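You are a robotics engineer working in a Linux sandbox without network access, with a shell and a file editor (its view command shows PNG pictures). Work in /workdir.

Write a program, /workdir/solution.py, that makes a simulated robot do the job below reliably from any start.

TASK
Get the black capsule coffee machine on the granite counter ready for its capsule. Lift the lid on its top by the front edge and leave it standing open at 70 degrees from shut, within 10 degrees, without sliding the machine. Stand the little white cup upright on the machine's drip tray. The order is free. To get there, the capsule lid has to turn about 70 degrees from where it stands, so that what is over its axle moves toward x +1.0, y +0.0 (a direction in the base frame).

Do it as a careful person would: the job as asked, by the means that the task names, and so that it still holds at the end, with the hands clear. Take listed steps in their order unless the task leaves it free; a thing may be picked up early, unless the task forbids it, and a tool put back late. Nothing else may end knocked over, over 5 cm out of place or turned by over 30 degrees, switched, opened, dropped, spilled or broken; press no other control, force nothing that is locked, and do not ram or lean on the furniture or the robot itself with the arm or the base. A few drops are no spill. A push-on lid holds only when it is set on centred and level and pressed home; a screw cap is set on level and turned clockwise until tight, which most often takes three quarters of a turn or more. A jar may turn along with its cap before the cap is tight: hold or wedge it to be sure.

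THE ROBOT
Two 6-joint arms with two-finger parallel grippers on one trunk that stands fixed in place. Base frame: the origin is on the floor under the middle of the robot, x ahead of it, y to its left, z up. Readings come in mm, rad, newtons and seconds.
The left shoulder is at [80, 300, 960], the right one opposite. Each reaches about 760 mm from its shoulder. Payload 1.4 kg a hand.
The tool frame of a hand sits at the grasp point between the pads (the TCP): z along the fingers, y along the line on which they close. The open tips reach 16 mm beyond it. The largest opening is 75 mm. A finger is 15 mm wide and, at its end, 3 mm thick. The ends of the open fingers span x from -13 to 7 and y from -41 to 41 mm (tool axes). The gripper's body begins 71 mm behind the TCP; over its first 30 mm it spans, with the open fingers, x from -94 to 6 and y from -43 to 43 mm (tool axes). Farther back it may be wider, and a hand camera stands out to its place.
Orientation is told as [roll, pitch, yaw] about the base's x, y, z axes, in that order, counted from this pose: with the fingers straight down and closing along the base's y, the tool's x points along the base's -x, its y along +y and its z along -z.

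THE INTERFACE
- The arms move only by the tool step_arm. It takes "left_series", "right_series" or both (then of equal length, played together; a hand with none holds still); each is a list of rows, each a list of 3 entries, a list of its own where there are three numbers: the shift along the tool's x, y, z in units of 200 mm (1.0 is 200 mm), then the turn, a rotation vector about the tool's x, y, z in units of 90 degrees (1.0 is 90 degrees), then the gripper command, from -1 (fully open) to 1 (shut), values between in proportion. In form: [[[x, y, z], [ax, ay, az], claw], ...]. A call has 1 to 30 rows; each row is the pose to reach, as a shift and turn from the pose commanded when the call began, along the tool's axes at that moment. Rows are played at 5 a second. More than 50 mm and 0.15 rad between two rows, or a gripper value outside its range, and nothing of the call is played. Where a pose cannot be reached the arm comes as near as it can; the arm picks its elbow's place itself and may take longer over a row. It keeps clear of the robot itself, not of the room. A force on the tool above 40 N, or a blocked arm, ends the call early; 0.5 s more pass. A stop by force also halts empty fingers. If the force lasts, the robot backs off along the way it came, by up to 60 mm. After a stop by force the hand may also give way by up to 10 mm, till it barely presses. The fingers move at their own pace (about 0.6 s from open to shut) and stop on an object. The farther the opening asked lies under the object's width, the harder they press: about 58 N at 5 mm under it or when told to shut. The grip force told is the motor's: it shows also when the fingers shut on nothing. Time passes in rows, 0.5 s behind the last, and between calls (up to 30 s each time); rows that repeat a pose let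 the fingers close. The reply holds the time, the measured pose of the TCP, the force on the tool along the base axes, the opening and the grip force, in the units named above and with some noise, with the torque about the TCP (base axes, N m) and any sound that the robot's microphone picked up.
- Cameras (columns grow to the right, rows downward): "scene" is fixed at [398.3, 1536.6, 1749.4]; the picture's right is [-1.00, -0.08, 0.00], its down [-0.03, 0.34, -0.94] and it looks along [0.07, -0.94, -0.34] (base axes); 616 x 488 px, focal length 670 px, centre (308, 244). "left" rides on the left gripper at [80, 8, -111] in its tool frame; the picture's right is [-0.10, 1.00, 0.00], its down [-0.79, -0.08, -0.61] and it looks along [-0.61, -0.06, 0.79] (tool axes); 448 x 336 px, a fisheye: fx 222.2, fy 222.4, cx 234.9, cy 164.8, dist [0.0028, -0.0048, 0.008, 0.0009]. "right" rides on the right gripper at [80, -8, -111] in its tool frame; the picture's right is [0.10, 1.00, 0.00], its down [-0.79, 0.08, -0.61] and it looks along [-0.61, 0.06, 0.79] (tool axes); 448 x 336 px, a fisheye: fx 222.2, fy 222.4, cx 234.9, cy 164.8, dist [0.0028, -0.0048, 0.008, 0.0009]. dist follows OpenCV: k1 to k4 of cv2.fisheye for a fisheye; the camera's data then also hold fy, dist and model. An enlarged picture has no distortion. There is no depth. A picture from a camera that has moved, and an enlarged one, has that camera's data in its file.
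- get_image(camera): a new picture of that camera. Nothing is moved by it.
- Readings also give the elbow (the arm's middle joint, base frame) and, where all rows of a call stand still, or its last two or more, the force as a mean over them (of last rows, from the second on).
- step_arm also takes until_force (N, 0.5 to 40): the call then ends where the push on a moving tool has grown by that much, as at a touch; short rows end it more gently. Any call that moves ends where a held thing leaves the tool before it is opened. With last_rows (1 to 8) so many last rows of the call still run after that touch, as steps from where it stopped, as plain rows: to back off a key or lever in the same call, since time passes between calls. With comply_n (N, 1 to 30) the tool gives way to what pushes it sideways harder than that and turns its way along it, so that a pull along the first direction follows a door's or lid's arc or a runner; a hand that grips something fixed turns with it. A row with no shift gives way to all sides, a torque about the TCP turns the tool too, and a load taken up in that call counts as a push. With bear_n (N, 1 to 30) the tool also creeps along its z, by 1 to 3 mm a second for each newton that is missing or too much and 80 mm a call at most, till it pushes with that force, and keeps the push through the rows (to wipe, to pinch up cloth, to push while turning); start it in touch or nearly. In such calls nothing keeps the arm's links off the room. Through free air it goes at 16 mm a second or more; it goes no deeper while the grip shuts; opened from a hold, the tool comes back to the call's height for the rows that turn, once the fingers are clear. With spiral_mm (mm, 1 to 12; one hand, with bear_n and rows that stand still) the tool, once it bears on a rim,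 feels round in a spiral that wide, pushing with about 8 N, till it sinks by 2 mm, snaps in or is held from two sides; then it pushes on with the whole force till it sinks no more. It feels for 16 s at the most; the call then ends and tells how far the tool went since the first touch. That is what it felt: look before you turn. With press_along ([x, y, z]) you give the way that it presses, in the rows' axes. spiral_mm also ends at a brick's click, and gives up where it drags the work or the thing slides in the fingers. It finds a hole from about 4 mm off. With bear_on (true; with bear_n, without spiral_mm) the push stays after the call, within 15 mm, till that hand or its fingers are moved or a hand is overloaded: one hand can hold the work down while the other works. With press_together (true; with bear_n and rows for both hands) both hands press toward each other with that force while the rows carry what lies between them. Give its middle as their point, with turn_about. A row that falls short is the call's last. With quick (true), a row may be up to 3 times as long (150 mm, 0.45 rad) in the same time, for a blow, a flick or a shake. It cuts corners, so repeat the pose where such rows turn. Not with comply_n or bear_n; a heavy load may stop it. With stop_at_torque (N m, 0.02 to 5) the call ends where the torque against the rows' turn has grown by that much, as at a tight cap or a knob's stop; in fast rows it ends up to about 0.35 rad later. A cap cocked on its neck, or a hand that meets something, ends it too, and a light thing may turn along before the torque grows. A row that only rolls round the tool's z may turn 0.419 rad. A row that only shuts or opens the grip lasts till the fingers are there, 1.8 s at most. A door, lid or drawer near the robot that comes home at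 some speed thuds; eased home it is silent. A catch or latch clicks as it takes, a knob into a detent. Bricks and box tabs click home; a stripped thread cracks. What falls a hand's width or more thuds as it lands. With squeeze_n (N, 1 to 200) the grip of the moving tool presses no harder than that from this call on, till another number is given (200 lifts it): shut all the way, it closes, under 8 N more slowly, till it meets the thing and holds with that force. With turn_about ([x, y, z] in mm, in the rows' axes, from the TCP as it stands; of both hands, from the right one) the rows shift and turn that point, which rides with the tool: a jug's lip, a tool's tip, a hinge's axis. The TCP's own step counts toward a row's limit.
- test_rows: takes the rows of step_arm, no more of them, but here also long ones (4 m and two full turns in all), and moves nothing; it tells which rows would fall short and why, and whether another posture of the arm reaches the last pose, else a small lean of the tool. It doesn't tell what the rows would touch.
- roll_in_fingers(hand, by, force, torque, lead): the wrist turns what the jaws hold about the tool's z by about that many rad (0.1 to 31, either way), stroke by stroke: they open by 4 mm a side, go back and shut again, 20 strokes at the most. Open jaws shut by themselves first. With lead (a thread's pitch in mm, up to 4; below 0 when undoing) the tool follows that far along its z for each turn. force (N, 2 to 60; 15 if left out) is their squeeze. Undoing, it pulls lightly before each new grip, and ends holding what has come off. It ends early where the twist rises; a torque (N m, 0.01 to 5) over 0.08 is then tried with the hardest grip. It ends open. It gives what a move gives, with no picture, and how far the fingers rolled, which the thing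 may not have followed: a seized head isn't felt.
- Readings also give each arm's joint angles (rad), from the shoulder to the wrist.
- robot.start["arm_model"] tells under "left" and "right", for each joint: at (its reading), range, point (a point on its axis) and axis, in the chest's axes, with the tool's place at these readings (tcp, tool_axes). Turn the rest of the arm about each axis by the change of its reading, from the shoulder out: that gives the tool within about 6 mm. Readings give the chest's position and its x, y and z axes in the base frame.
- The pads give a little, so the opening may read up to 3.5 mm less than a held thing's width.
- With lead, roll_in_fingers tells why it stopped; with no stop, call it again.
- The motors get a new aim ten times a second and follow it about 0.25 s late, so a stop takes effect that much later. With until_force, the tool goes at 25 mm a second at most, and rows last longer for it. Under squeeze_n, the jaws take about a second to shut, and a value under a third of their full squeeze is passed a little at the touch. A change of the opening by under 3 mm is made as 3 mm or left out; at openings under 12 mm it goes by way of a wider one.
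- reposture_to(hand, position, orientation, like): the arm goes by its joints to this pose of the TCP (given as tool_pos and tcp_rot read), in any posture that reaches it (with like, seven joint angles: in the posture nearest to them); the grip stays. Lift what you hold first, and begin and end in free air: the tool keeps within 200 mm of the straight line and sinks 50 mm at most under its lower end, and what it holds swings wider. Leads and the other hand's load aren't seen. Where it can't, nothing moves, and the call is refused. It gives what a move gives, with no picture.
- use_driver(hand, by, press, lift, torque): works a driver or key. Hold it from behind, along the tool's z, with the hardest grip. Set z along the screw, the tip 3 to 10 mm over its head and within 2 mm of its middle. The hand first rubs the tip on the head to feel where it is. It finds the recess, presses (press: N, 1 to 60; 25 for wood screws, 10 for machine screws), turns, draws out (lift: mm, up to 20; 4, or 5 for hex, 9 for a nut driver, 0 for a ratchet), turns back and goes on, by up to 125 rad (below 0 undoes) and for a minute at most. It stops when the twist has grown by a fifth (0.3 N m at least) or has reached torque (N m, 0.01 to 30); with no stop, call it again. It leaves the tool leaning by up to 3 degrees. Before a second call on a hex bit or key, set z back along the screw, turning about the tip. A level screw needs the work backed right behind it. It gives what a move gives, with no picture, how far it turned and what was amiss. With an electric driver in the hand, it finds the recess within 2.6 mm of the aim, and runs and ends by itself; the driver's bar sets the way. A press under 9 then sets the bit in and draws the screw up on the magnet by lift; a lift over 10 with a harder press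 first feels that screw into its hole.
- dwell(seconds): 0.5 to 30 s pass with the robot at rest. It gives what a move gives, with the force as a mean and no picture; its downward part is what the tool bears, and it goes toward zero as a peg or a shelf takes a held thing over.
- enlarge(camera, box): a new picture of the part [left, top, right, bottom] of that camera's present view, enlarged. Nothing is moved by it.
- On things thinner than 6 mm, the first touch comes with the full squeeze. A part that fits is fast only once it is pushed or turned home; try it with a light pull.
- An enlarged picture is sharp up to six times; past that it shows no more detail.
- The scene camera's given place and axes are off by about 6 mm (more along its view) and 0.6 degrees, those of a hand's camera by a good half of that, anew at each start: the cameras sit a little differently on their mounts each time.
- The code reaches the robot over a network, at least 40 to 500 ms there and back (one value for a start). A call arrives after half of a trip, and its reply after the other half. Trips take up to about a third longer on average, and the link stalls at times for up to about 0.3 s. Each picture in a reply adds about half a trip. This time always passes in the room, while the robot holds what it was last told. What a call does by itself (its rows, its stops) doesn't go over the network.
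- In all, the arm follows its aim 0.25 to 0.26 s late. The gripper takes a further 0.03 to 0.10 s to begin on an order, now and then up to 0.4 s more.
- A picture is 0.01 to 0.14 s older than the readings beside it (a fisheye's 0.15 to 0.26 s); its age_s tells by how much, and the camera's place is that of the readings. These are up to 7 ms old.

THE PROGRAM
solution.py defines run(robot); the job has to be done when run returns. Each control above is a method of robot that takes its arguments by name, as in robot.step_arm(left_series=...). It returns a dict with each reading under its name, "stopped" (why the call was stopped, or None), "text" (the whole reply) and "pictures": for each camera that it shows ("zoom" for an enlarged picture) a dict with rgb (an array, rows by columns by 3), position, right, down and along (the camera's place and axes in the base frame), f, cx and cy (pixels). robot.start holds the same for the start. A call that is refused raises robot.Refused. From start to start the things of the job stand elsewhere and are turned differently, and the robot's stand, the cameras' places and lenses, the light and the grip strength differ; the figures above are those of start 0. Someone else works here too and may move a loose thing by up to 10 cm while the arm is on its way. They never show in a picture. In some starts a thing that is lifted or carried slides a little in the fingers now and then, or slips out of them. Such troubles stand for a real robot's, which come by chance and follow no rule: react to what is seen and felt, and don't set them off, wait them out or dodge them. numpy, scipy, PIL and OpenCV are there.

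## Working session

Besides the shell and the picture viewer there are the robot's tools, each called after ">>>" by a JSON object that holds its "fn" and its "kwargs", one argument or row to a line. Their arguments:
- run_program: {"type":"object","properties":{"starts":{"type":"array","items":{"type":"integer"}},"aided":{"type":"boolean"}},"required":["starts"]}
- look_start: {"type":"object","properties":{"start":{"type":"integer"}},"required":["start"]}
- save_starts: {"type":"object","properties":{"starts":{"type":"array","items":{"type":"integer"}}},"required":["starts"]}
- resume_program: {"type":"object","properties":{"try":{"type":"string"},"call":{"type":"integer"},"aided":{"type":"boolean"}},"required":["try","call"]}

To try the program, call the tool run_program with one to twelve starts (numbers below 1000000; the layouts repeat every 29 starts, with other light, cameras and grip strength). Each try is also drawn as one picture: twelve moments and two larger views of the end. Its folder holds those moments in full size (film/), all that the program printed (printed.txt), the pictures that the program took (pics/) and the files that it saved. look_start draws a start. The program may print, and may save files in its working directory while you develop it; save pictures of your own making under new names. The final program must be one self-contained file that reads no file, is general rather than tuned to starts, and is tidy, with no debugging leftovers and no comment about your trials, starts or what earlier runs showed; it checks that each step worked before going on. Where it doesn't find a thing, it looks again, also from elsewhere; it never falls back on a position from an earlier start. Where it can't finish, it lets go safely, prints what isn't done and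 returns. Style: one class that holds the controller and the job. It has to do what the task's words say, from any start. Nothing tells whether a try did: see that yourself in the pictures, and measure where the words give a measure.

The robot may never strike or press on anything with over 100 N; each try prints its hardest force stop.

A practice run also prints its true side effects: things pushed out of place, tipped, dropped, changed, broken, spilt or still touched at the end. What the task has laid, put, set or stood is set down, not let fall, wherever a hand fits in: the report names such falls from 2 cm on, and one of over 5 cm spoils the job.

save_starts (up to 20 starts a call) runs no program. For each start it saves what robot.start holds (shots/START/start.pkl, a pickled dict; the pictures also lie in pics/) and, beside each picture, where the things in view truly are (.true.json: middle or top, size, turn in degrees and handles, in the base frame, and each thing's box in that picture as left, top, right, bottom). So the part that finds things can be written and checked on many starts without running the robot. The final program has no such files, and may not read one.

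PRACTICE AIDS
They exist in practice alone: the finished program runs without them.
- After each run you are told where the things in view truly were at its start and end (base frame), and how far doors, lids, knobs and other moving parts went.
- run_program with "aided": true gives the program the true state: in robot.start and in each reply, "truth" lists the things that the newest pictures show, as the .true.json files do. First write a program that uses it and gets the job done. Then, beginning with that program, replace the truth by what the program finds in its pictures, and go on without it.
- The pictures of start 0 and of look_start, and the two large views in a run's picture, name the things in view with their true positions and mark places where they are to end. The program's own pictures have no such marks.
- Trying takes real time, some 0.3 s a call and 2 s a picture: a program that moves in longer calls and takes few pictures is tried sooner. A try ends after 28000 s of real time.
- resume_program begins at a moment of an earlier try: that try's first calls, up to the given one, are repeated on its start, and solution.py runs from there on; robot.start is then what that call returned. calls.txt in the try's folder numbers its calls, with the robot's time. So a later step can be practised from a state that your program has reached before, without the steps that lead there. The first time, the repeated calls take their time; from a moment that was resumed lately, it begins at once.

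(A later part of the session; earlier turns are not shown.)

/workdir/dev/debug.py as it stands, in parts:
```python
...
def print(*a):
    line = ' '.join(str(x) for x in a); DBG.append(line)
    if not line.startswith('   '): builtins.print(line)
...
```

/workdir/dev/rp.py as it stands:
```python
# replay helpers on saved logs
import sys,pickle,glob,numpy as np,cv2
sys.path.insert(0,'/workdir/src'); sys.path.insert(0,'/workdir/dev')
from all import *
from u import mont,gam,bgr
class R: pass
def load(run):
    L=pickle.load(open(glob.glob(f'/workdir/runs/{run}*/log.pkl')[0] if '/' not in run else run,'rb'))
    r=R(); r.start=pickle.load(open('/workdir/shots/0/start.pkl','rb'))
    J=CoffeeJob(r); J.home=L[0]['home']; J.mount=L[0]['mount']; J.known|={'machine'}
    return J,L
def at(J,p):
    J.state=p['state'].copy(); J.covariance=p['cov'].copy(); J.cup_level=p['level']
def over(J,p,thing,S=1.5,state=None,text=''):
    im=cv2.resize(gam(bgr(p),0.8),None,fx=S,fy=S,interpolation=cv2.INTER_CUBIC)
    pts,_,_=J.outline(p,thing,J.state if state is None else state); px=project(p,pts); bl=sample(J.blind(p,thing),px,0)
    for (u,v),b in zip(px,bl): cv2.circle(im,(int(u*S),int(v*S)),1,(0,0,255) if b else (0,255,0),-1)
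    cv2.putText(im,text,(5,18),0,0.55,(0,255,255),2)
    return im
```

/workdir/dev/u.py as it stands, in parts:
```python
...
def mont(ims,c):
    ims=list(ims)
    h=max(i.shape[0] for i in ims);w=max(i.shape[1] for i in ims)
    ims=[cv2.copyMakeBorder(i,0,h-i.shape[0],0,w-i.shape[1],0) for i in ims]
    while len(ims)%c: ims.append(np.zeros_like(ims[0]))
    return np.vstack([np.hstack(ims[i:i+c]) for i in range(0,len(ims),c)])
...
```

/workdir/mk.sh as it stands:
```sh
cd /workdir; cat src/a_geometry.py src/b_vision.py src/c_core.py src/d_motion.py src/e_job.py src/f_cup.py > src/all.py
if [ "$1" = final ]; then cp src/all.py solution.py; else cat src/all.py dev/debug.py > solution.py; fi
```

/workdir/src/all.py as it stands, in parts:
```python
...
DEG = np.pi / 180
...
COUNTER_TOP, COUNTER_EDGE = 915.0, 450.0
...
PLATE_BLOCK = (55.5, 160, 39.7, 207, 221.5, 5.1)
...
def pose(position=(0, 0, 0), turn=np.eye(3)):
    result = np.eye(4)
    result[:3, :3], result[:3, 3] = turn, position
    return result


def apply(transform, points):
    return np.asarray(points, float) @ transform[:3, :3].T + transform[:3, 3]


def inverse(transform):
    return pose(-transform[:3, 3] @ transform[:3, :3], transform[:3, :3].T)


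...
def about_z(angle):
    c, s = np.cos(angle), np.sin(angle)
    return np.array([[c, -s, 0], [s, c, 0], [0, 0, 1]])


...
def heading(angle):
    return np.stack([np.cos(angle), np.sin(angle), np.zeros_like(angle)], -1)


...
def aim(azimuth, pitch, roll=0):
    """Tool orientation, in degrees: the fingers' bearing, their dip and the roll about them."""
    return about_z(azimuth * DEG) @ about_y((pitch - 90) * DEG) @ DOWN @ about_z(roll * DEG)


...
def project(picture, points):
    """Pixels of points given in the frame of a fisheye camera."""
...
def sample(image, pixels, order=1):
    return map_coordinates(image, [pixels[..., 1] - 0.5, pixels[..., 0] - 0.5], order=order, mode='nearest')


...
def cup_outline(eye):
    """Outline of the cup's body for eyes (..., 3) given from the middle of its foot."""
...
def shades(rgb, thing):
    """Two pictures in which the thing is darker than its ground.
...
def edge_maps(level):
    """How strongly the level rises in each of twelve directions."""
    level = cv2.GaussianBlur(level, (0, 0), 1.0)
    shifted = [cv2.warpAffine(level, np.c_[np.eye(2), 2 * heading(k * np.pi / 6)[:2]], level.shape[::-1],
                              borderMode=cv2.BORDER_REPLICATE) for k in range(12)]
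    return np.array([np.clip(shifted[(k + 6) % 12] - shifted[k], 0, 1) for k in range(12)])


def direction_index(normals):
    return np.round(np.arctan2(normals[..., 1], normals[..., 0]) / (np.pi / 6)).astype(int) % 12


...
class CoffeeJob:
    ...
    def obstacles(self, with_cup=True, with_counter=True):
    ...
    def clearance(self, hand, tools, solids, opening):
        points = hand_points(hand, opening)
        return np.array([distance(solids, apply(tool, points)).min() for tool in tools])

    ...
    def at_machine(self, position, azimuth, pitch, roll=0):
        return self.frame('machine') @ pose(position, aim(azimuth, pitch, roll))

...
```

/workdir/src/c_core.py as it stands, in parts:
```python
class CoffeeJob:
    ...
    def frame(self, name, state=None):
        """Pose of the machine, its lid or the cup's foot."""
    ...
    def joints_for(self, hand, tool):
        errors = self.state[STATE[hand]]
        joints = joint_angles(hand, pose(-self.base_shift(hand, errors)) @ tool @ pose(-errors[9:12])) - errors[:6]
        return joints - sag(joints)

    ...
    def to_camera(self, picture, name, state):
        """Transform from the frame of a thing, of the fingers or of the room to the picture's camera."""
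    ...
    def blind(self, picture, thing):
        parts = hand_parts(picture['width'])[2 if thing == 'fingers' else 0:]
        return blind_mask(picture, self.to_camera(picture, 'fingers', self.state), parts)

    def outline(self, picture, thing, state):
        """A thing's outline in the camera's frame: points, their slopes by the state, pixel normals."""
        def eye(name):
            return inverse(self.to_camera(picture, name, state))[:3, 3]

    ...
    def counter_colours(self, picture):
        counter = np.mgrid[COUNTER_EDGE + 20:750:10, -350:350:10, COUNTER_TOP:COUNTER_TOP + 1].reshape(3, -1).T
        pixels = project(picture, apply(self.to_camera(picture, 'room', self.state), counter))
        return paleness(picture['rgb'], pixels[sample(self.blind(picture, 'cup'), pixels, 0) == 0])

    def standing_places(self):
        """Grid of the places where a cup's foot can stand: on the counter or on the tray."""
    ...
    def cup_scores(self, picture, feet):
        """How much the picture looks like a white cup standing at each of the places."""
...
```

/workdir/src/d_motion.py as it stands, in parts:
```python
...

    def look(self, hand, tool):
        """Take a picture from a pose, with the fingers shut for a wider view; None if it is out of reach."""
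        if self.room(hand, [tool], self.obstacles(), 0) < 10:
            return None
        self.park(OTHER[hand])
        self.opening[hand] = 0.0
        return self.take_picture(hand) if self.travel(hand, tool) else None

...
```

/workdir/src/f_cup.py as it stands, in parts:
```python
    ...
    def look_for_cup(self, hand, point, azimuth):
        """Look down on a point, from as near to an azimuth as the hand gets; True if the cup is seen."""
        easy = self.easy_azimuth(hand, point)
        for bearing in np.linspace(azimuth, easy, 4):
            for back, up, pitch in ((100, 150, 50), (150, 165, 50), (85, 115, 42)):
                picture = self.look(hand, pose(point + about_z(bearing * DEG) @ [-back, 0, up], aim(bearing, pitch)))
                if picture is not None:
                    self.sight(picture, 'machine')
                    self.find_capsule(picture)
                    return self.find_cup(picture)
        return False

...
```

>>> {"fn": "run_program", "kwargs": {
  "starts": [1,10,11,19,20,21]
}}

```text
start 1: the program ran to its end; ended at 228 s after 128 calls; force stops 0; side effects: none; picture: runs/029_start1/film.png
truly, at the start (base frame, mm): capsule lid middle [608.0, 100.0, 1139.0], turned to -0.0 degrees (shut 0.0, open 75.0); espresso cup middle [536.0, -39.0, 944.0], turned -93.0 degrees; coffee machine drip tray top [557.0, 100.0, 932.0], turned -90.0 degrees; detergent drawer middle [545.0, -315.0, 795.0], slid to 0.0 (shut 0.0, open 150.0); washer program dial middle [476.0, -492.0, 805.0], turned to -0.0 degrees (shut 0.0, open 310.0); washer hot wash button middle [484.0, -602.0, 772.0], slid to -0.0 (shut 0.0, open 2.0); capsule coffee machine middle [667.0, 100.0, 1017.0], turned -90.0 degrees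; washer fast spin button middle [484.0, -650.0, 772.0], slid to -0.0 (shut 0.0, open 2.0); utensil drawer middle [694.0, 25.0, 784.0], slid to 0.0 (shut 0.0, open 440.0); washer extra rinse button middle [484.0, -698.0, 772.0], slid to -0.0 (shut 0.0, open 2.0); water tank middle [780.0, 100.0, 1012.0], turned -90.0 degrees
truly, at the end (base frame, mm): capsule lid middle [656.0, 100.0, 1182.0], turned to 70.7 degrees (shut 0.0, open 75.0); espresso cup middle [564.0, 93.0, 960.0], turned -25.0 degrees; coffee machine drip tray top [557.0, 100.0, 932.0], turned -90.0 degrees; espresso button middle [541.0, 136.0, 1102.0], slid to -0.0 (shut 0.0, open 2.0); long coffee button middle [541.0, 64.0, 1102.0], slid to -0.0 (shut 0.0, open 2.0); washer program dial middle [476.0, -492.0, 805.0], turned to -0.0 degrees (shut 0.0, open 310.0); detergent drawer middle [545.0, -315.0, 795.0], slid to 0.0 (shut 0.0, open 150.0); mild roast capsule middle [670.0, -200.0, 928.0], turned 0.0 degrees; capsule coffee machine middle [667.0, 100.0, 1017.0], turned -90.0 degrees
truly, parts that move: capsule lid turns from 0 (shut) to 75 (open) degrees: -0 at the start, -0 to 70.7 on the way, 70.7 at the end; detergent drawer slides from 0 (shut) to 150 (open) mm: 0 at the start, 0 to 0 on the way, 0 at the end; washer program dial turns from 0 (shut) to 310 (open) degrees: -0 at the start, -0 to -0 on the way, -0 at the end; washer hot wash button slides from 0 (shut) to 2 (open) mm: -0 at the start, -0 to -0 on the way, -0 at the end; washer fast spin button slides from 0 (shut) to 2 (open) mm: -0 at the start, -0 to -0 on the way, -0 at the end; utensil drawer slides from 0 (shut) to 440 (open) mm: 0 at the start, 0 to 0 on the way, 0 at the end; washer extra rinse button slides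 from 0 (shut) to 2 (open) mm: -0 at the start, -0 to -0 on the way, -0 at the end; espresso button slides from 0 (shut) to 2 (open) mm: -0 at the start, -0 to -0 on the way, -0 at the end
The lid stands at 25 degrees.
The lid stands at 71 degrees.

start 10: the program ran to its end; ended at 252 s after 128 calls; force stops 0; side effects: none; picture: runs/029_start10/film.png
truly, at the start (base frame, mm): capsule lid middle [608.0, 100.0, 1139.0], turned to -0.0 degrees (shut 0.0, open 75.0); espresso cup middle [525.0, -51.0, 944.0], turned -156.0 degrees; coffee machine drip tray top [557.0, 100.0, 932.0], turned -90.0 degrees; detergent drawer middle [545.0, -315.0, 795.0], slid to 0.0 (shut 0.0, open 150.0); washer program dial middle [476.0, -492.0, 805.0], turned to -0.0 degrees (shut 0.0, open 310.0); mild roast capsule middle [670.0, -200.0, 928.0], turned 0.0 degrees; washer hot wash button middle [484.0, -602.0, 772.0], slid to -0.0 (shut 0.0, open 2.0); capsule coffee machine middle [667.0, 100.0, 1017.0], turned -90.0 degrees; washer fast spin button middle [484.0, -650.0, 772.0], slid to -0.0 (shut 0.0, open 2.0); utensil drawer middle [694.0, 25.0, 784.0], slid to 0.0 (shut 0.0, open 440.0); washer extra rinse button middle [484.0, -698.0, 772.0], slid to -0.0 (shut 0.0, open 2.0); water tank middle [780.0, 100.0, 1012.0], turned -90.0 degrees
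truly, at the end (base frame, mm): capsule lid middle [655.0, 100.0, 1182.0], turned to 69.8 degrees (shut 0.0, open 75.0); espresso cup middle [543.0, 98.0, 960.0], turned -179.0 degrees; coffee machine drip tray top [558.0, 99.0, 932.0], turned -90.0 degrees; espresso button middle [542.0, 135.0, 1102.0], slid to -0.0 (shut 0.0, open 2.0); long coffee button middle [542.0, 63.0, 1102.0], slid to -0.0 (shut 0.0, open 2.0); washer program dial middle [476.0, -492.0, 805.0], turned to -0.0 degrees (shut 0.0, open 310.0); detergent drawer middle [545.0, -315.0, 795.0], slid to 0.0 (shut 0.0, open 150.0); mild roast capsule middle [670.0, -200.0, 928.0], turned 0.0 degrees; capsule coffee machine middle [667.0, 100.0, 1017.0], turned -90.0 degrees
truly, parts that move: capsule lid turns from 0 (shut) to 75 (open) degrees: -0 at the start, -0 to 69.8 on the way, 69.8 at the end; detergent drawer slides from 0 (shut) to 150 (open) mm: 0 at the start, 0 to 0 on the way, 0 at the end; washer program dial turns from 0 (shut) to 310 (open) degrees: -0 at the start, -0 to -0 on the way, -0 at the end; washer hot wash button slides from 0 (shut) to 2 (open) mm: -0 at the start, -0 to -0 on the way, -0 at the end; washer fast spin button slides from 0 (shut) to 2 (open) mm: -0 at the start, -0 to -0 on the way, -0 at the end; utensil drawer slides from 0 (shut) to 440 (open) mm: 0 at the start, 0 to 0 on the way, 0 at the end; washer extra rinse button slides from 0 (shut) to 2 (open) mm: -0 at the start, -0 to -0 on the way, -0 at the end; espresso button slides from 0 (shut) to 2 (open) mm: -0 at the start, -0 to -0 on the way, -0 at the end
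The lid stands at 24 degrees.
The lid stands at 70 degrees.

start 11: the program ran to its end; ended at 159 s after 101 calls; force stops 0; side effects: none; picture: runs/029_start11/film.png
truly, at the start (base frame, mm): capsule lid middle [608.0, 100.0, 1139.0], turned to -0.0 degrees (shut 0.0, open 75.0); espresso cup middle [509.0, -189.0, 944.0], turned 131.0 degrees; coffee machine drip tray top [557.0, 100.0, 932.0], turned -90.0 degrees; detergent drawer middle [545.0, -315.0, 795.0], slid to 0.0 (shut 0.0, open 150.0); washer program dial middle [476.0, -492.0, 805.0], turned to -0.0 degrees (shut 0.0, open 310.0); mild roast capsule middle [670.0, -200.0, 928.0], turned 0.0 degrees; washer hot wash button middle [484.0, -602.0, 772.0], slid to -0.0 (shut 0.0, open 2.0); capsule coffee machine middle [667.0, 100.0, 1017.0], turned -90.0 degrees; washer fast spin button middle [484.0, -650.0, 772.0], slid to -0.0 (shut 0.0, open 2.0); utensil drawer middle [694.0, 25.0, 784.0], slid to 0.0 (shut 0.0, open 440.0); washer extra rinse button middle [484.0, -698.0, 772.0], slid to -0.0 (shut 0.0, open 2.0); water tank middle [780.0, 100.0, 1012.0], turned -90.0 degrees
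truly, at the end (base frame, mm): capsule lid middle [655.0, 100.0, 1182.0], turned to 70.3 degrees (shut 0.0, open 75.0); espresso cup middle [543.0, 98.0, 960.0], turned 165.0 degrees; coffee machine drip tray top [557.0, 100.0, 932.0], turned -90.0 degrees; espresso button middle [541.0, 136.0, 1102.0], slid to -0.0 (shut 0.0, open 2.0); long coffee button middle [541.0, 64.0, 1102.0], slid to -0.0 (shut 0.0, open 2.0); washer program dial middle [476.0, -492.0, 805.0], turned to -0.0 degrees (shut 0.0, open 310.0); detergent drawer middle [545.0, -315.0, 795.0], slid to 0.0 (shut 0.0, open 150.0); mild roast capsule middle [670.0, -200.0, 928.0], turned 0.0 degrees; capsule coffee machine middle [667.0, 100.0, 1017.0], turned -90.0 degrees
truly, parts that move: capsule lid turns from 0 (shut) to 75 (open) degrees: -0 at the start, -0 to 70.3 on the way, 70.3 at the end; detergent drawer slides from 0 (shut) to 150 (open) mm: 0 at the start, 0 to 0 on the way, 0 at the end; washer program dial turns from 0 (shut) to 310 (open) degrees: -0 at the start, -0 to -0 on the way, -0 at the end; washer hot wash button slides from 0 (shut) to 2 (open) mm: -0 at the start, -0 to -0 on the way, -0 at the end; washer fast spin button slides from 0 (shut) to 2 (open) mm: -0 at the start, -0 to -0 on the way, -0 at the end; utensil drawer slides from 0 (shut) to 440 (open) mm: 0 at the start, 0 to 0 on the way, 0 at the end; washer extra rinse button slides from 0 (shut) to 2 (open) mm: -0 at the start, -0 to -0 on the way, -0 at the end; espresso button slides from 0 (shut) to 2 (open) mm: -0 at the start, -0 to -0 on the way, -0 at the end
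The lid stands at 26 degrees.
The lid stands at 71 degrees.

start 19: the program ran to its end; ended at 276 s after 160 calls; force stops 0; side effects: none; picture: runs/029_start19/film.png
truly, at the start (base frame, mm): capsule lid middle [608.0, 200.0, 1139.0], turned to -0.0 degrees (shut 0.0, open 75.0); espresso cup middle [521.0, -189.0, 944.0], turned -142.0 degrees; coffee machine drip tray top [557.0, 200.0, 932.0], turned -90.0 degrees; washer program dial middle [476.0, -392.0, 805.0], turned to -0.0 degrees (shut 0.0, open 310.0); detergent drawer middle [545.0, -215.0, 795.0], slid to 0.0 (shut 0.0, open 150.0); washer hot wash button middle [484.0, -502.0, 772.0], slid to -0.0 (shut 0.0, open 2.0); washer fast spin button middle [484.0, -550.0, 772.0], slid to -0.0 (shut 0.0, open 2.0); capsule coffee machine middle [667.0, 200.0, 1017.0], turned -90.0 degrees; washer extra rinse button middle [484.0, -598.0, 772.0], slid to -0.0 (shut 0.0, open 2.0); mild roast capsule middle [670.0, -100.0, 928.0], turned 0.0 degrees; utensil drawer middle [694.0, 125.0, 784.0], slid to 0.0 (shut 0.0, open 440.0); washer power button middle [484.0, -662.0, 830.0], slid to -0.0 (shut 0.0, open 2.0); washer start button middle [484.0, -662.0, 785.0], slid to -0.0 (shut 0.0, open 2.0); water tank middle [780.0, 200.0, 1012.0], turned -90.0 degrees; foil drawer middle [694.0, 125.0, 625.0], slid to 0.0 (shut 0.0, open 440.0); washer door middle [483.0, -407.0, 475.0], turned to 0.0 degrees (shut 0.0, open 120.0)
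truly, at the end (base frame, mm): capsule lid middle [653.0, 200.0, 1182.0], turned to 68.1 degrees (shut 0.0, open 75.0); espresso cup middle [542.0, 198.0, 960.0], turned 180.0 degrees; coffee machine drip tray top [557.0, 200.0, 932.0], turned -90.0 degrees; espresso button middle [541.0, 236.0, 1102.0], slid to -0.0 (shut 0.0, open 2.0); long coffee button middle [541.0, 164.0, 1102.0], slid to -0.0 (shut 0.0, open 2.0); washer program dial middle [476.0, -392.0, 805.0], turned to -0.0 degrees (shut 0.0, open 310.0); capsule coffee machine middle [667.0, 200.0, 1017.0], turned -90.0 degrees; detergent drawer middle [545.0, -215.0, 795.0], slid to 0.0 (shut 0.0, open 150.0); washer fast spin button middle [484.0, -550.0, 772.0], slid to -0.0 (shut 0.0, open 2.0); mild roast capsule middle [670.0, -100.0, 928.0], turned 0.0 degrees; washer extra rinse button middle [484.0, -598.0, 772.0], slid to -0.0 (shut 0.0, open 2.0); washer power button middle [484.0, -662.0, 830.0], slid to -0.0 (shut 0.0, open 2.0); water tank middle [780.0, 200.0, 1012.0], turned -90.0 degrees
truly, parts that move: capsule lid turns from 0 (shut) to 75 (open) degrees: -0 at the start, -0 to 68.1 on the way, 68.1 at the end; washer program dial turns from 0 (shut) to 310 (open) degrees: -0 at the start, -0 to -0 on the way, -0 at the end; detergent drawer slides from 0 (shut) to 150 (open) mm: 0 at the start, 0 to 0 on the way, 0 at the end; washer hot wash button slides from 0 (shut) to 2 (open) mm: -0 at the start, -0 to -0 on the way, -0 at the end; washer fast spin button slides from 0 (shut) to 2 (open) mm: -0 at the start, -0 to -0 on the way, -0 at the end; washer extra rinse button slides from 0 (shut) to 2 (open) mm: -0 at the start, -0 to -0 on the way, -0 at the end; utensil drawer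 slides from 0 (shut) to 440 (open) mm: 0 at the start, 0 to 0 on the way, 0 at the end; washer power button slides from 0 (shut) to 2 (open) mm: -0 at the start, -0 to -0 on the way, -0 at the end
The lid stands at 23 degrees.
The lid stands at 69 degrees.
The left arm stopped early: stopped in row 2 (left hand): the held thing left the tool; the commanded pose is now the measured one
The fingers are empty.

start 20: the program ran to its end; ended at 383 s after 165 calls; force stops 0; side effects: none; picture: runs/029_start20/film.png
truly, at the start (base frame, mm): capsule lid middle [608.0, 150.0, 1139.0], turned to -0.0 degrees (shut 0.0, open 75.0); espresso cup middle [502.0, -219.0, 944.0], turned -82.0 degrees; coffee machine drip tray top [557.0, 150.0, 932.0], turned -90.0 degrees; detergent drawer middle [545.0, -265.0, 795.0], slid to 0.0 (shut 0.0, open 150.0); washer program dial middle [476.0, -442.0, 805.0], turned to -0.0 degrees (shut 0.0, open 310.0); espresso button middle [541.0, 186.0, 1102.0], slid to -0.0 (shut 0.0, open 2.0); washer hot wash button middle [484.0, -552.0, 772.0], slid to -0.0 (shut 0.0, open 2.0); mild roast capsule middle [670.0, -150.0, 928.0], turned 0.0 degrees; long coffee button middle [541.0, 114.0, 1102.0], slid to -0.0 (shut 0.0, open 2.0); capsule coffee machine middle [667.0, 150.0, 1017.0], turned -90.0 degrees; washer fast spin button middle [484.0, -600.0, 772.0], slid to -0.0 (shut 0.0, open 2.0); washer extra rinse button middle [484.0, -648.0, 772.0], slid to -0.0 (shut 0.0, open 2.0); utensil drawer middle [694.0, 75.0, 784.0], slid to 0.0 (shut 0.0, open 440.0); washer power button middle [484.0, -712.0, 830.0], slid to -0.0 (shut 0.0, open 2.0); water tank middle [780.0, 150.0, 1012.0], turned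 -90.0 degrees; washer start button middle [484.0, -712.0, 785.0], slid to -0.0 (shut 0.0, open 2.0)
truly, at the end (base frame, mm): capsule lid middle [653.0, 150.0, 1182.0], turned to 67.7 degrees (shut 0.0, open 75.0); espresso cup middle [502.0, -219.0, 944.0], turned -82.0 degrees; coffee machine drip tray top [557.0, 150.0, 932.0], turned -90.0 degrees; mild roast capsule middle [670.0, -150.0, 928.0], turned 0.0 degrees; detergent drawer middle [545.0, -265.0, 795.0], slid to 0.0 (shut 0.0, open 150.0); long coffee button middle [541.0, 114.0, 1102.0], slid to -0.0 (shut 0.0, open 2.0); washer program dial middle [476.0, -442.0, 805.0], turned to -0.0 degrees (shut 0.0, open 310.0); capsule coffee machine middle [667.0, 150.0, 1017.0], turned -90.0 degrees; espresso button middle [541.0, 186.0, 1102.0], slid to -0.0 (shut 0.0, open 2.0); utensil drawer middle [694.0, 75.0, 784.0], slid to 0.0 (shut 0.0, open 440.0); coffee machine plug middle [872.0, -100.0, 930.0], turned 96.0 degrees
truly, parts that move: capsule lid turns from 0 (shut) to 75 (open) degrees: -0 at the start, -0 to 67.7 on the way, 67.7 at the end; detergent drawer slides from 0 (shut) to 150 (open) mm: 0 at the start, 0 to 0 on the way, 0 at the end; washer program dial turns from 0 (shut) to 310 (open) degrees: -0 at the start, -0 to -0 on the way, -0 at the end; espresso button slides from 0 (shut) to 2 (open) mm: -0 at the start, -0 to -0 on the way, -0 at the end; washer hot wash button slides from 0 (shut) to 2 (open) mm: -0 at the start, -0 to -0 on the way, -0 at the end; long coffee button slides from 0 (shut) to 2 (open) mm: -0 at the start, -0 to -0 on the way, -0 at the end; washer fast spin button slides from 0 (shut) to 2 (open) mm: -0 at the start, -0 to -0 on the way, -0 at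 the end; washer extra rinse button slides from 0 (shut) to 2 (open) mm: -0 at the start, -0 to -0 on the way, -0 at the end
The lid stands at 24 degrees.
The lid stands at 68 degrees.
The cup is not seen where it stood.
The cup is not seen where it stood.
The cup is not seen where it stood.
The cup is not seen where it stood.
The cup is not seen where it stood.
The cup is not seen where it stood.
The cup is not seen where it stood.
The cup is not seen where it stood.
The cup is not seen where it stood.
The cup is not seen where it stood.
GAVE UP the cup did not come to stand on the tray

start 21: the program ran to its end; ended at 212 s after 133 calls; force stops 0; side effects: none; picture: runs/029_start21/film.png
truly, at the start (base frame, mm): capsule lid middle [608.0, 100.0, 1139.0], turned to -0.0 degrees (shut 0.0, open 75.0); espresso cup middle [670.0, -114.0, 944.0], turned -52.0 degrees; coffee machine drip tray top [557.0, 100.0, 932.0], turned -90.0 degrees; detergent drawer middle [545.0, -315.0, 795.0], slid to 0.0 (shut 0.0, open 150.0); washer program dial middle [476.0, -492.0, 805.0], turned to -0.0 degrees (shut 0.0, open 310.0); mild roast capsule middle [670.0, -200.0, 928.0], turned 0.0 degrees; washer hot wash button middle [484.0, -602.0, 772.0], slid to -0.0 (shut 0.0, open 2.0); capsule coffee machine middle [667.0, 100.0, 1017.0], turned -90.0 degrees; washer fast spin button middle [484.0, -650.0, 772.0], slid to -0.0 (shut 0.0, open 2.0); utensil drawer middle [694.0, 25.0, 784.0], slid to 0.0 (shut 0.0, open 440.0); washer extra rinse button middle [484.0, -698.0, 772.0], slid to -0.0 (shut 0.0, open 2.0); water tank middle [780.0, 100.0, 1012.0], turned -90.0 degrees
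truly, at the end (base frame, mm): capsule lid middle [655.0, 100.0, 1182.0], turned to 70.4 degrees (shut 0.0, open 75.0); espresso cup middle [558.0, 97.0, 960.0], turned -5.0 degrees; coffee machine drip tray top [557.0, 100.0, 932.0], turned -90.0 degrees; espresso button middle [541.0, 136.0, 1102.0], slid to -0.0 (shut 0.0, open 2.0); long coffee button middle [541.0, 64.0, 1102.0], slid to -0.0 (shut 0.0, open 2.0); washer program dial middle [476.0, -492.0, 805.0], turned to -0.0 degrees (shut 0.0, open 310.0); detergent drawer middle [545.0, -315.0, 795.0], slid to 0.0 (shut 0.0, open 150.0); mild roast capsule middle [670.0, -200.0, 928.0], turned 0.0 degrees; capsule coffee machine middle [667.0, 100.0, 1017.0], turned -90.0 degrees
truly, parts that move: capsule lid turns from 0 (shut) to 75 (open) degrees: -0 at the start, -0 to 70.4 on the way, 70.4 at the end; detergent drawer slides from 0 (shut) to 150 (open) mm: 0 at the start, 0 to 0 on the way, 0 at the end; washer program dial turns from 0 (shut) to 310 (open) degrees: -0 at the start, -0 to -0 on the way, -0 at the end; washer hot wash button slides from 0 (shut) to 2 (open) mm: -0 at the start, -0 to -0 on the way, -0 at the end; washer fast spin button slides from 0 (shut) to 2 (open) mm: -0 at the start, -0 to -0 on the way, -0 at the end; utensil drawer slides from 0 (shut) to 440 (open) mm: 0 at the start, 0 to 0 on the way, 0 at the end; washer extra rinse button slides from 0 (shut) to 2 (open) mm: -0 at the start, -0 to -0 on the way, -0 at the end; espresso button slides from 0 (shut) to 2 (open) mm: -0 at the start, -0 to -0 on the way, -0 at the end
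The lid stands at 0 degrees.
The lid stands at 0 degrees.
The lid stands at 24 degrees.
The lid stands at 71 degrees.
```

```bash
cd /workdir; awk '/The lid stands at (6|7)/{f=1} f' runs/029_start20/dbg.txt | grep -v capsule | head -22; echo; sed -n 10,52p runs/029_start21/dbg.txt | cut -c1-110
python - <<'E'
import sys; sys.path.insert(0,'/workdir/dev')
from rp import *
J,L=load('029_start20'); ims=[]
for i in (12,13,14):
    p=L[i]; at(J,p); ims.append(over(J,p,'cup',1.0,text=str(i)))
J,L=load('029_start21')
for i in (6,7,8):
    p=L[i]; at(J,p); J.state=p['fits'][-1][2]; ims.append(over(J,p,'machine',1.0,text=str(i)))
cv2.imwrite('/workdir/v/entry.png',mont(ims,3))
E
```

```text
The lid stands at 68 degrees.
   sight 9 r machine 0.92 OK [506.1 150.1 915.4  -0.2  68.1]
   sight 9 r cup 0.88 OK [ 502.6 -207.1]
   find_cup True 0.86 handle [275.   10.6]
   PLAN left az -45 open 75.0 grasp [-3.5  3.5 42. ] pitch 12 from [ 502.6 -207.1  915.1] to [553.5 149.2 932.1] turn 45 handle [275.   10.6]
   sight 10 l machine 0.86 OK [507.  149.2 915.1  -0.6  68.1]
   sight 11 l machine 0 REJ [507.  149.2 915.1  -0.6  68.1]
   sight 11 l cup 0.75 OK [ 502.5 -210. ]
   find_cup True 0.7 handle [275.   10.7]
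   PLAN left az -45 open 75.0 grasp [-3.5  3.5 42. ] pitch 12 from [ 502.5 -210.   915.2] to [554.7 148.7 932.2] turn 44 handle [275.   10.7]
   find_cup False 0.46 handle [275.   10.7]
The cup is not seen where it stood.
   sight 13 r machine 0.89 OK [506.8 149.1 915.3  -0.6  67.9]
   sight 13 r cup 0.98 OK [ 503.  -207.9]
   find_cup True 1.11 handle [275.   23.6]
   PLAN left az -45 open 75.0 grasp [-3.5  3.5 42. ] pitch 12 from [ 503.  -207.9  915.3] to [554.8 148.7 932.3] turn 44 handle [275.   23.6]
   sight 14 l machine 0.82 OK [507.2 149.5 915.3  -0.6  67.9]
   sight 15 l machine 0 REJ [507.2 149.5 915.3  -0.6  67.9]
   sight 15 l cup 0.75 OK [ 502.6 -209.6]
   find_cup True 0.55 handle [275.   23.6]
   PLAN left az -45 open 75.0 grasp [-3.5  3.5 42. ] pitch 12 from [ 502.6 -209.6  915.5] to [555.3 148.7 932.5] turn 44 handle [275.   23.6]
   sight 16 l cup 0.56 REJ [ 502.6 -209.6]

The lid stands at 0 degrees.
   sight 6 l lid 0.86 OK [509.4 102.4 915.8   0.1   0.1]
The lid stands at 0 degrees.
   sight 7 l machine 0.75 OK [509.1 101.8 915.6  -0.1  -0.1]
   grip l 38 37.9 0.1 [  3.1  -8.6 266.4] F [-0.6  0.2 -0.3]
   slide l [ 48.   -7.  235.7] err [0.  0.1 0.2] 0.3 F [-3.4  0.6 -4.2] w 37.9 t 52.8
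   slide l [ 53.8  -7.  231.8] err [-2.3 -0.9 -1.5] 2.8 F [-10.1   3.   -5.8] w 38.1 t 53.7
   slide l [ 53.8  -7.  231.8] err [-2.1 -1.  -1.6] 2.8 F [ 3.9 -2.2  6.4] w 37.9 t 54.5
   grip l 50 49.9 0.1 [ 53.   -8.8 235.3] F [ 2.1 -1.3  1.5]
   slide l [ 57.1  -7.  236.7] err [-1.9  0.2 -2. ] 2.8 F [-4.  -1.2  2.6] w 49.9 t 56.7
   grip l 55 55.0 0.1 [ 55.4  -7.9 238. ] F [-1.4 -0.8 -0.6]
   grip l 59 58.9 0.1 [ 56.   -7.7 238.8] F [ 1.2 -1.9  1.7]
   grip l 63 62.8 0.0 [ 56.1  -7.8 240.1] F [-1.6  0.2 -1.2]
   grip l 67 65.0 0.0 [ 56.4  -7.7 241.3] F [ 0.9 -1.5  3.5]
   grip l 71 70.8 0.2 [ 57.3  -7.8 243.6] F [ 0.6 -0.1  2.2]
   grip l 75.0 74.5 0.1 [ 58.   -7.8 245. ] F [ 1.6 -1.3  2. ]
   slide l [ 91.7  -7.  265.7] err [1.5 1.  2.6] 3.1 F [-11.3   3.6  -9.4] w 74.7 t 68.7
   slide l [ 30.7  -5.8 309.7] err [ 0.2 -2.  -3.8] 4.3 F [ 4.6 -0.4  0.4] w 74.8 t 72.7
   sight 8 l lid 0.83 OK [508.9 100.9 915.6   0.   24.4]
The lid stands at 24 degrees.
   slide l [ 30.8  -3.  237.2] err [-1.   0.1 -1.8] 2.0 F [-3.4  1.2 -2. ] w 0.0 t 81.5
   slide l [ 55.6  -3.  233.7] err [ 0.1 -0.2 -0.5] 0.6 F [-4.2  0.9 -1.7] w 0.0 t 83.0
   slide l [ 58.4  -3.  243.4] err [ 1.2 -0.4  1.3] 1.9 F [-5.4  1.7 -2.9] w 0.0 t 84.0
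   slide l [ 62.2  -3.  252.7] err [-0.2 -0.3 -1.2] 1.3 F [-5.7  1.6 -4. ] w 0.0 t 85.1
   slide l [ 67.2  -3.  261.4] err [-0.3  0.  -0.7] 0.8 F [-4.4 -0.2 -2.8] w 0.0 t 86.1
   slide l [ 73.   -3.  269.6] err [0.3 0.1 0.9] 0.9 F [-5.6  1.4 -4.1] w 0.0 t 87.2
   slide l [ 79.8  -3.  277. ] err [0.  1.4 3.4] 3.7 F [-6.1  2.2 -5.2] w 0.0 t 88.3
   slide l [ 87.4  -3.  283.7] err [-0.1  1.3  2.7] 3.0 F [-5.9  1.8 -2.6] w 0.0 t 89.3
   slide l [ 95.7  -3.  289.3] err [0.7 1.2 2.5] 2.8 F [-6.4  1.2 -3.8] w 0.0 t 90.4
   slide l [104.7  -3.  294.1] err [0.  1.1 1.5] 1.9 F [-5.5  1.6 -2.9] w 0.0 t 91.4
   slide l [ 35.3  -2.2 304.8] err [ 0.2  0.7 -3.1] 3.2 F [ 3.2 -1.3  2.2] w 0.0 t 94.5
   sight 9 l lid 0.83 OK [509.  100.8 915.6   0.1  70.5]
The lid stands at 71 degrees.
   sight 10 r machine 0.92 OK [508.5  99.8 915.6  -0.   70.5]
   capsule [ 666. -200.] 0.74
   sight 10 r cup 0.92 OK [ 669.6 -103.8]
   find_cup True 0.75 handle [305.   10.9]
   PLAN right az 20 open 34 grasp [-11.   25.8  53. ] pitch 42 from [ 669.6 -103.8  915.5] to [522.  -40.4 915
   sight 11 r machine 0.88 OK [507.4  99.6 915.3   0.   70.3]
   capsule [ 666. -198.] 0.95
   sight 11 r cup 0.96 OK [ 667.5 -103.5]
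   find_cup True 1.1 handle [305.   21.3]
   PLAN right az 20 open 34 grasp [-11.   25.8  53. ] pitch 42 from [ 667.5 -103.5  915.2] to [522.  -40.5 915
```

View /workdir/v/entry.png

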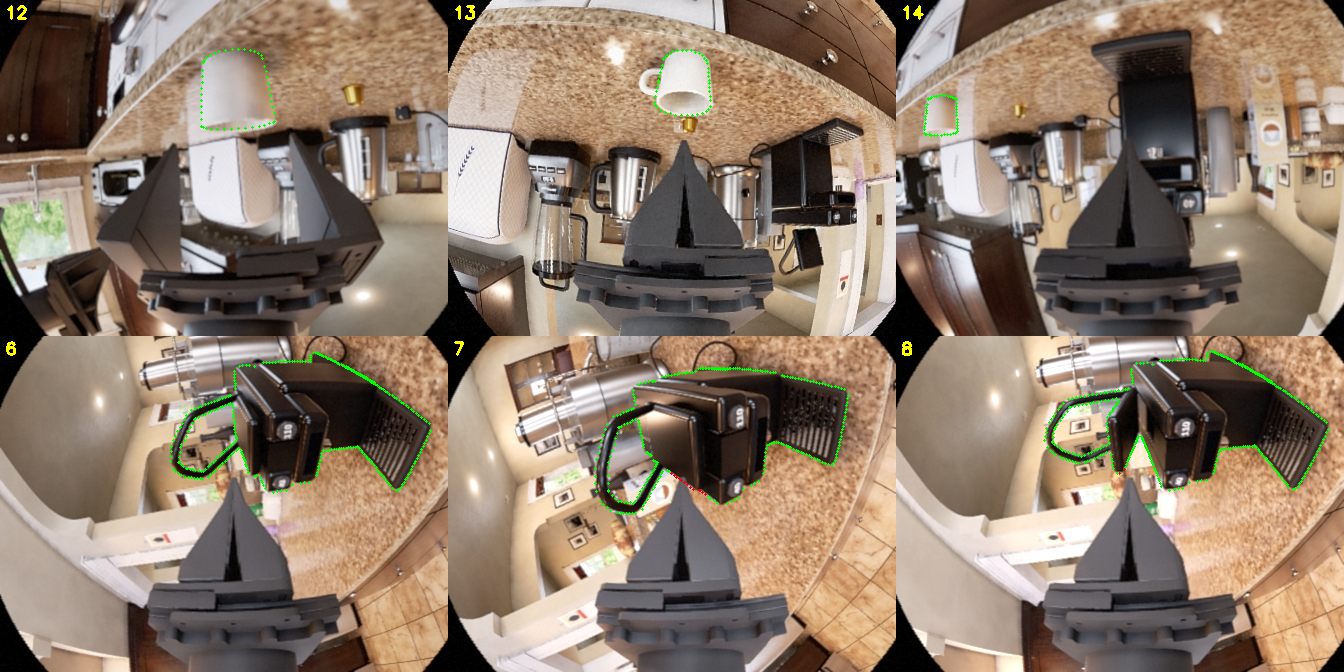

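```bash
cd /workdir; cat > dev/ds.py <<'E'
# dataset of cup pictures with the best known state
import sys; sys.path.insert(0,'/workdir/dev')
from rp import *
def dataset(pattern,limit=9):
    for run in sorted(glob.glob(f'/workdir/runs/{pattern}/log.pkl')):
        J,L=load(run); n=0; J.known.add('cup')
        for i,p in enumerate(L):
            f=[f for f in p['fits'] if f[0]=='cup' and f[1]]
            lastlook=p['width']>30 and i>3
            if p['width']>1 and not (p['width']>72 or 32<p['width']<36): continue
            if not f and not (lastlook and 'start20' in run): continue
            n+=1
            if n>limit: break
            at(J,p)
            if f: J.state=f[-1][2].copy(); J.cup_level=f[-1][3]
            yield run.split('/')[-2][4:]+f'/{i}{p["hand"][0]}',J,p
E
python - <<'E'
import sys; sys.path.insert(0,'/workdir/dev')
from ds import *
R=[]
for name,J,p in dataset('029_start*',12):
    foot=J.frame('cup')[:3,3]; s=J.cup_scores(p,foot[None])[0]
    pts,_,_=J.outline(p,'cup',J.state); c=project(p,pts).mean(0).astype(int)
    R.append((s,name,p['rgb'],c))
R.sort(key=lambda r:r[0]); print([(round(float(r[0]),2),r[1]) for r in R[:16]], len(R))
ims=[]; seen=set()
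for s,name,rgb,c in R:
    key=name.split('/')[0]+name[-1]+str(c[1]//25)
    if key in seen: continue
    seen.add(key)
    f=np.log(cv2.GaussianBlur(rgb.astype(np.float32),(0,0),0.8)+10); g=f.mean(2)
    tex=np.sqrt(cv2.GaussianBlur((g-cv2.GaussianBlur(g,(0,0),2.0))**2,(0,0),1.5))
    x0,y0=np.clip(c[0]-60,0,328),np.clip(c[1]-60,0,216); cr=lambda a:a[y0:y0+120,x0:x0+120]
    def n(a,lo,hi): return cv2.cvtColor((np.clip((a-lo)/(hi-lo),0,1)*255).astype(np.uint8),cv2.COLOR_GRAY2BGR)
    t=f[...,2]-f[...,0]
    row=np.vstack([cr(rgb[...,::-1]),cr(n(f[...,2],4,5.6)),cr(n(t,-.7,.1)),cr(n(-np.log(tex+.003),2.5,5.3))]); row=cv2.resize(row,None,fx=1.5,fy=1.5)
    cv2.putText(row,f'{name} {s:.2f}',(2,12),0,0.42,(0,255,255),1); ims.append(row)
    if len(ims)==7: break
cv2.imwrite('/workdir/v/entry.png',np.hstack(ims))
J,L=load('029_start21'); at(J,L[4])
for pitch in (36,39,34):
    T=J.at_machine([PLATE_BLOCK[0]-.5,-4,205],0,pitch,-90)@pose([3,-21.5,-76]); print(pitch,np.degrees(J.joints_for('left',T)).round(),J.clearance('left',[T],J.obstacles(),0))
for a in (([-105,120,235],-20,45),([-65,-50,200],0,15,-60),([-70,0,300],0,35,-90)):
    T=J.at_machine(*a); print(np.degrees(J.joints_for('left',T)).round(),J.clearance('left',[T],J.obstacles(),0))
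E
```

```text
[(0.24, 'start20/12l'), (0.26, 'start20/24l'), (0.28, 'start20/20l'), (0.29, 'start20/16l'), (0.36, 'start20/15l'), (0.36, 'start20/19l'), (0.36, 'start20/23l'), (0.45, 'start11/12l'), (0.46, 'start20/11l'), (0.5, 'start11/13l'), (0.62, 'start10/9r'), (0.75, 'start21/10r'), (0.79, 'start1/21l'), (0.79, 'start19/27l'), (0.81, 'start10/20l'), (0.82, 'start10/21l')] 59
36 [ -27.   11.   67.   50.   21. -108.] [53.1]
39 [ -26.   15.   58.   57.   19. -109.] [51.5]
34 [ -28.    8.   72.   46.   22. -108.] [53.5]
[-11.  -5.  78.  62.  -7.   5.] [140.6]
[-43.  -7. 114.   2.  41. -75.] [83.8]
[ -33.   -1.   72.   58.   26. -112.] [110.]
```

View /workdir/v/entry.png

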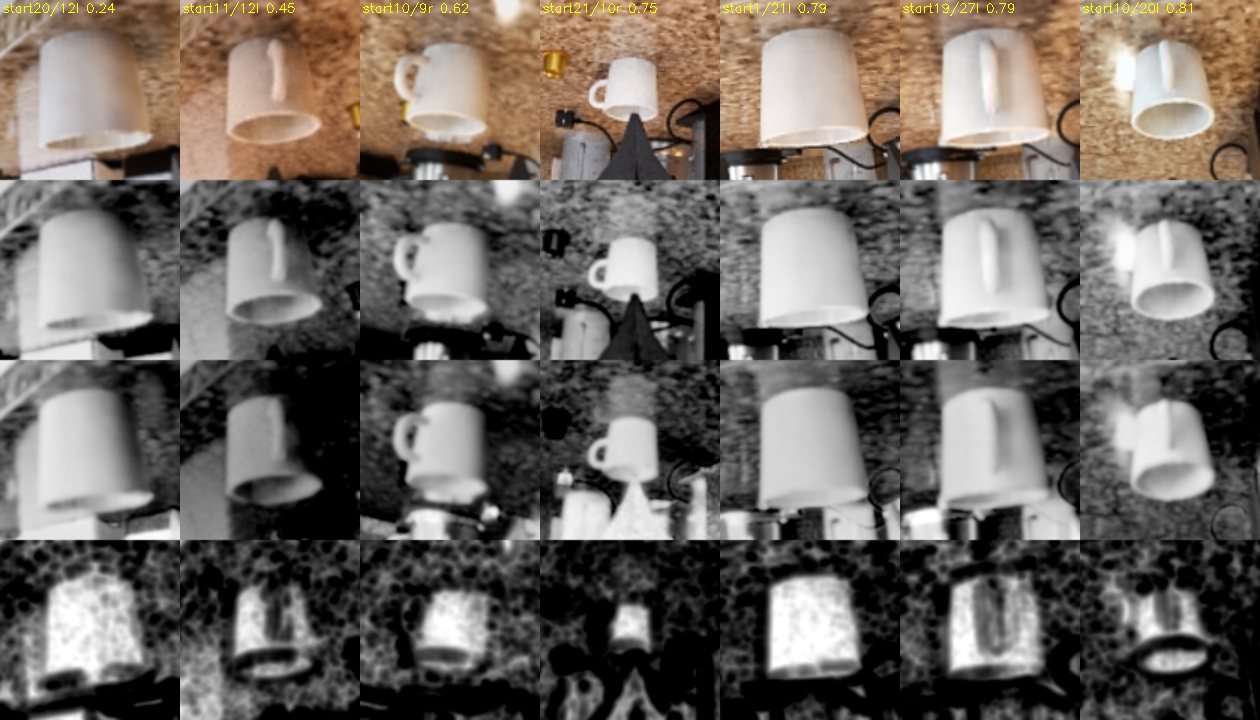

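```bash
cd /workdir; python - <<'E'
p='src/d_motion.py'; s=open(p).read()
s=s.replace("def look(self, hand, tool):","def look(self, hand, tool, margin=1):").replace("self.obstacles(), 0) < 10:","self.obstacles(), 0) < margin:")
open(p,'w').write(s)
p='src/f_cup.py'; s=open(p).read()
s=s.replace("""                picture = self.look(hand, pose(point + about_z(bearing * DEG) @ [-back, 0, up], aim(bearing, pitch)))
""","""                tool = pose(point + about_z(bearing * DEG) @ [-back, 0, up], aim(bearing, pitch))
                picture = self.look(hand, tool, margin=10)
""")
open(p,'w').write(s)
E
sh mk.sh; cat > dev/t9.py <<'E'
import sys; sys.path.insert(0,'/workdir/dev')
from ds import *
np.set_printoptions(precision=2,suppress=True,linewidth=200)
out=[]
for pat in ('029_start*','028_start[08]','027_start2*')[int(sys.argv[1])::2] if sys.argv[1]=='0' else ('028_start[08]','027_start[01]'):
  for name,J,p in dataset(pat,8):
    true=J.frame('cup')[:3,3]; feet=J.standing_places()
    tc=J.to_camera(p,'room',J.state); eye=inverse(tc)[:3,3]
    if eye[2]-true[2]<45: continue
    pts,nor=cup_outline(eye-feet); P=lambda X:project(p,apply(tc,feet[:,None]+X))
    edge=P(pts); w8=P(pts-8*nor); blind=J.blind(p,'cup'); D=direction_index(edge-w8)
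    c,r=np.moveaxis(np.clip(edge,0,np.array(blind.shape[::-1])-1).astype(int),-1,0)
    b=np.arctan2(*(eye-feet).T[1::-1]); ang=b[:,None]+np.repeat(np.linspace(-.85,.85,6),3); hh=np.tile([14,28,42],6)
    wall=P(heading(ang)*30.7+hh[:,None]*[0,0,1])
    pale,tint,blue=J.counter_colours(p)
    counter=np.mgrid[COUNTER_EDGE+20:750:10,-350:350:10,COUNTER_TOP:COUNTER_TOP+1].reshape(3,-1).T; cp=project(p,apply(tc,counter)); cp=cp[sample(blind,cp,0)==0]
    g=np.log(cv2.GaussianBlur(p['rgb'].astype(np.float32),(0,0),0.8)+10).mean(2)
    tex=np.log(np.sqrt(cv2.GaussianBlur((g-cv2.GaussianBlur(g,(0,0),2.0))**2,(0,0),1.5))+.003); sm=np.median(sample(tex,cp))-tex
    E=[]
    for k in (1,1.6):
        maps=np.array([cv2.GaussianBlur(cv2.dilate(l,np.ones((3,3),np.uint8)),(0,0),1.2) for l in edge_maps(shades(p['rgb'],'cup')[1]*k)])*(blind==0)
        E.append(maps[D,r,c].mean(1))
    d=np.linalg.norm(feet-true,axis=1); keep=np.r_[np.where(d<5)[0],np.where((d>=5)&((E[1]>0.25)|(d<110)))[0]]
    out.append(dict(name=name,d=d[keep],E=np.array(E).T[keep].astype('f2'),old=sample(pale,w8[keep,15:]).mean(1).astype('f2'),F=np.stack([sample(a,wall[keep]) for a in (tint,blue,sm)],-1).astype('f2')))
pickle.dump(out,open(f'/tmp/f{sys.argv[1]}.pkl','wb'))
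E
export OMP_NUM_THREADS=1; (python dev/t9.py 0 & python dev/t9.py 1; wait); cat > dev/t10.py <<'E'
import pickle,numpy as np
np.set_printoptions(precision=2,suppress=True,linewidth=200)
D=pickle.load(open('/tmp/f0.pkl','rb'))+pickle.load(open('/tmp/f1.pkl','rb')); print(len(D))
T=np.array([np.median(o['F'][o['d']<5].astype('f4').reshape(-1,3),0) for o in D]); print('true tint/blue/smooth pct',np.percentile(T,[0,5,50],axis=0))
def ev(n,f):
    r=[]
    for o in D:
        s=f(o['E'].astype('f4'),o['old'].astype('f4'),*np.moveaxis(o['F'].astype('f4'),-1,0)); d=o['d']
        r.append((s[d<5].max(),s[d>45].max(),s[(d>18)&(d<=45)].max()))
    r=np.array(r); print(n,'true',np.sort(r[:,0])[:6],'false',np.sort(r[:,1])[-4:],'near',np.sort(r[:,2])[-2:],'mindiff',np.sort(r[:,0]-r[:,1])[:4],D[np.argmin(r[:,0]-r[:,1])]['name'])
c=np.clip
ev('old',lambda E,o,t,b,s:E[:,0]*(1+o)/2)
for k in (0,1):
  ev(f'sm{k}',lambda E,o,t,b,s:E[:,k]*np.minimum(c((s-.1)/.6,0,1),c((b+.1)/.2,0,1)).mean(1))
  ev(f'mix{k}',lambda E,o,t,b,s:E[:,k]*(np.minimum(c((s-.1)/.6,0,1)+c((t-.05)/.3,0,1),1)*c((b+.1)/.25,0,1)).mean(1))
  ev(f'avg{k}',lambda E,o,t,b,s:E[:,k]*((c((s-.1)/.6,0,1)+c((t-.0)/.2,0,1))/2*c((b+.1)/.25,0,1)).mean(1))
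  ev(f'avg2{k}',lambda E,o,t,b,s:E[:,k]*(c(s/.9+t/.5-.15,0,1)*c((b+.1)/.25,0,1)).mean(1))
E
python dev/t10.py
```

```text
79
true tint/blue/smooth pct [[0.34 0.45 0.55]
 [0.36 0.51 0.66]
 [0.45 0.68 1.56]]
old true [0.26 0.31 0.38 0.4  0.47 0.54] false [0.64 0.69 0.7  0.7 ] near [0.76 0.77] mindiff [-0.15 -0.1  -0.03  0.06] start20/12l
sm0 true [0.33 0.35 0.38 0.39 0.41 0.42] false [0.47 0.48 0.48 0.51] near [0.72 0.72] mindiff [-0.06 -0.04 -0.03 -0.  ] start11/13l
mix0 true [0.36 0.41 0.5  0.53 0.54 0.59] false [0.65 0.66 0.69 0.7 ] near [0.76 0.77] mindiff [-0.05  0.    0.04  0.16] start20/12l
avg0 true [0.34 0.39 0.44 0.44 0.45 0.47] false [0.52 0.55 0.55 0.58] near [0.74 0.74] mindiff [-0.05 -0.01 -0.01  0.06] start20/12l
avg20 true [0.36 0.41 0.45 0.48 0.5  0.51] false [0.54 0.54 0.57 0.59] near [0.76 0.77] mindiff [-0.05 -0.03 -0.    0.06] start20/12l
sm1 true [0.39 0.45 0.46 0.46 0.49 0.5 ] false [0.64 0.64 0.65 0.68] near [0.77 0.78] mindiff [-0.17 -0.14 -0.1  -0.05] start11/13l
mix1 true [0.47 0.51 0.59 0.64 0.65 0.67] false [0.74 0.76 0.76 0.78] near [0.82 0.83] mindiff [-0.07 -0.02  0.05  0.1 ] start20/12l
avg1 true [0.45 0.48 0.5  0.54 0.54 0.55] false [0.65 0.65 0.67 0.68] near [0.79 0.8 ] mindiff [-0.08 -0.07 -0.06 -0.04] start20/12l
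avg21 true [0.47 0.5  0.51 0.57 0.59 0.59] false [0.66 0.67 0.68 0.71] near [0.82 0.83] mindiff [-0.07 -0.07 -0.05 -0.02] start11/13l
```

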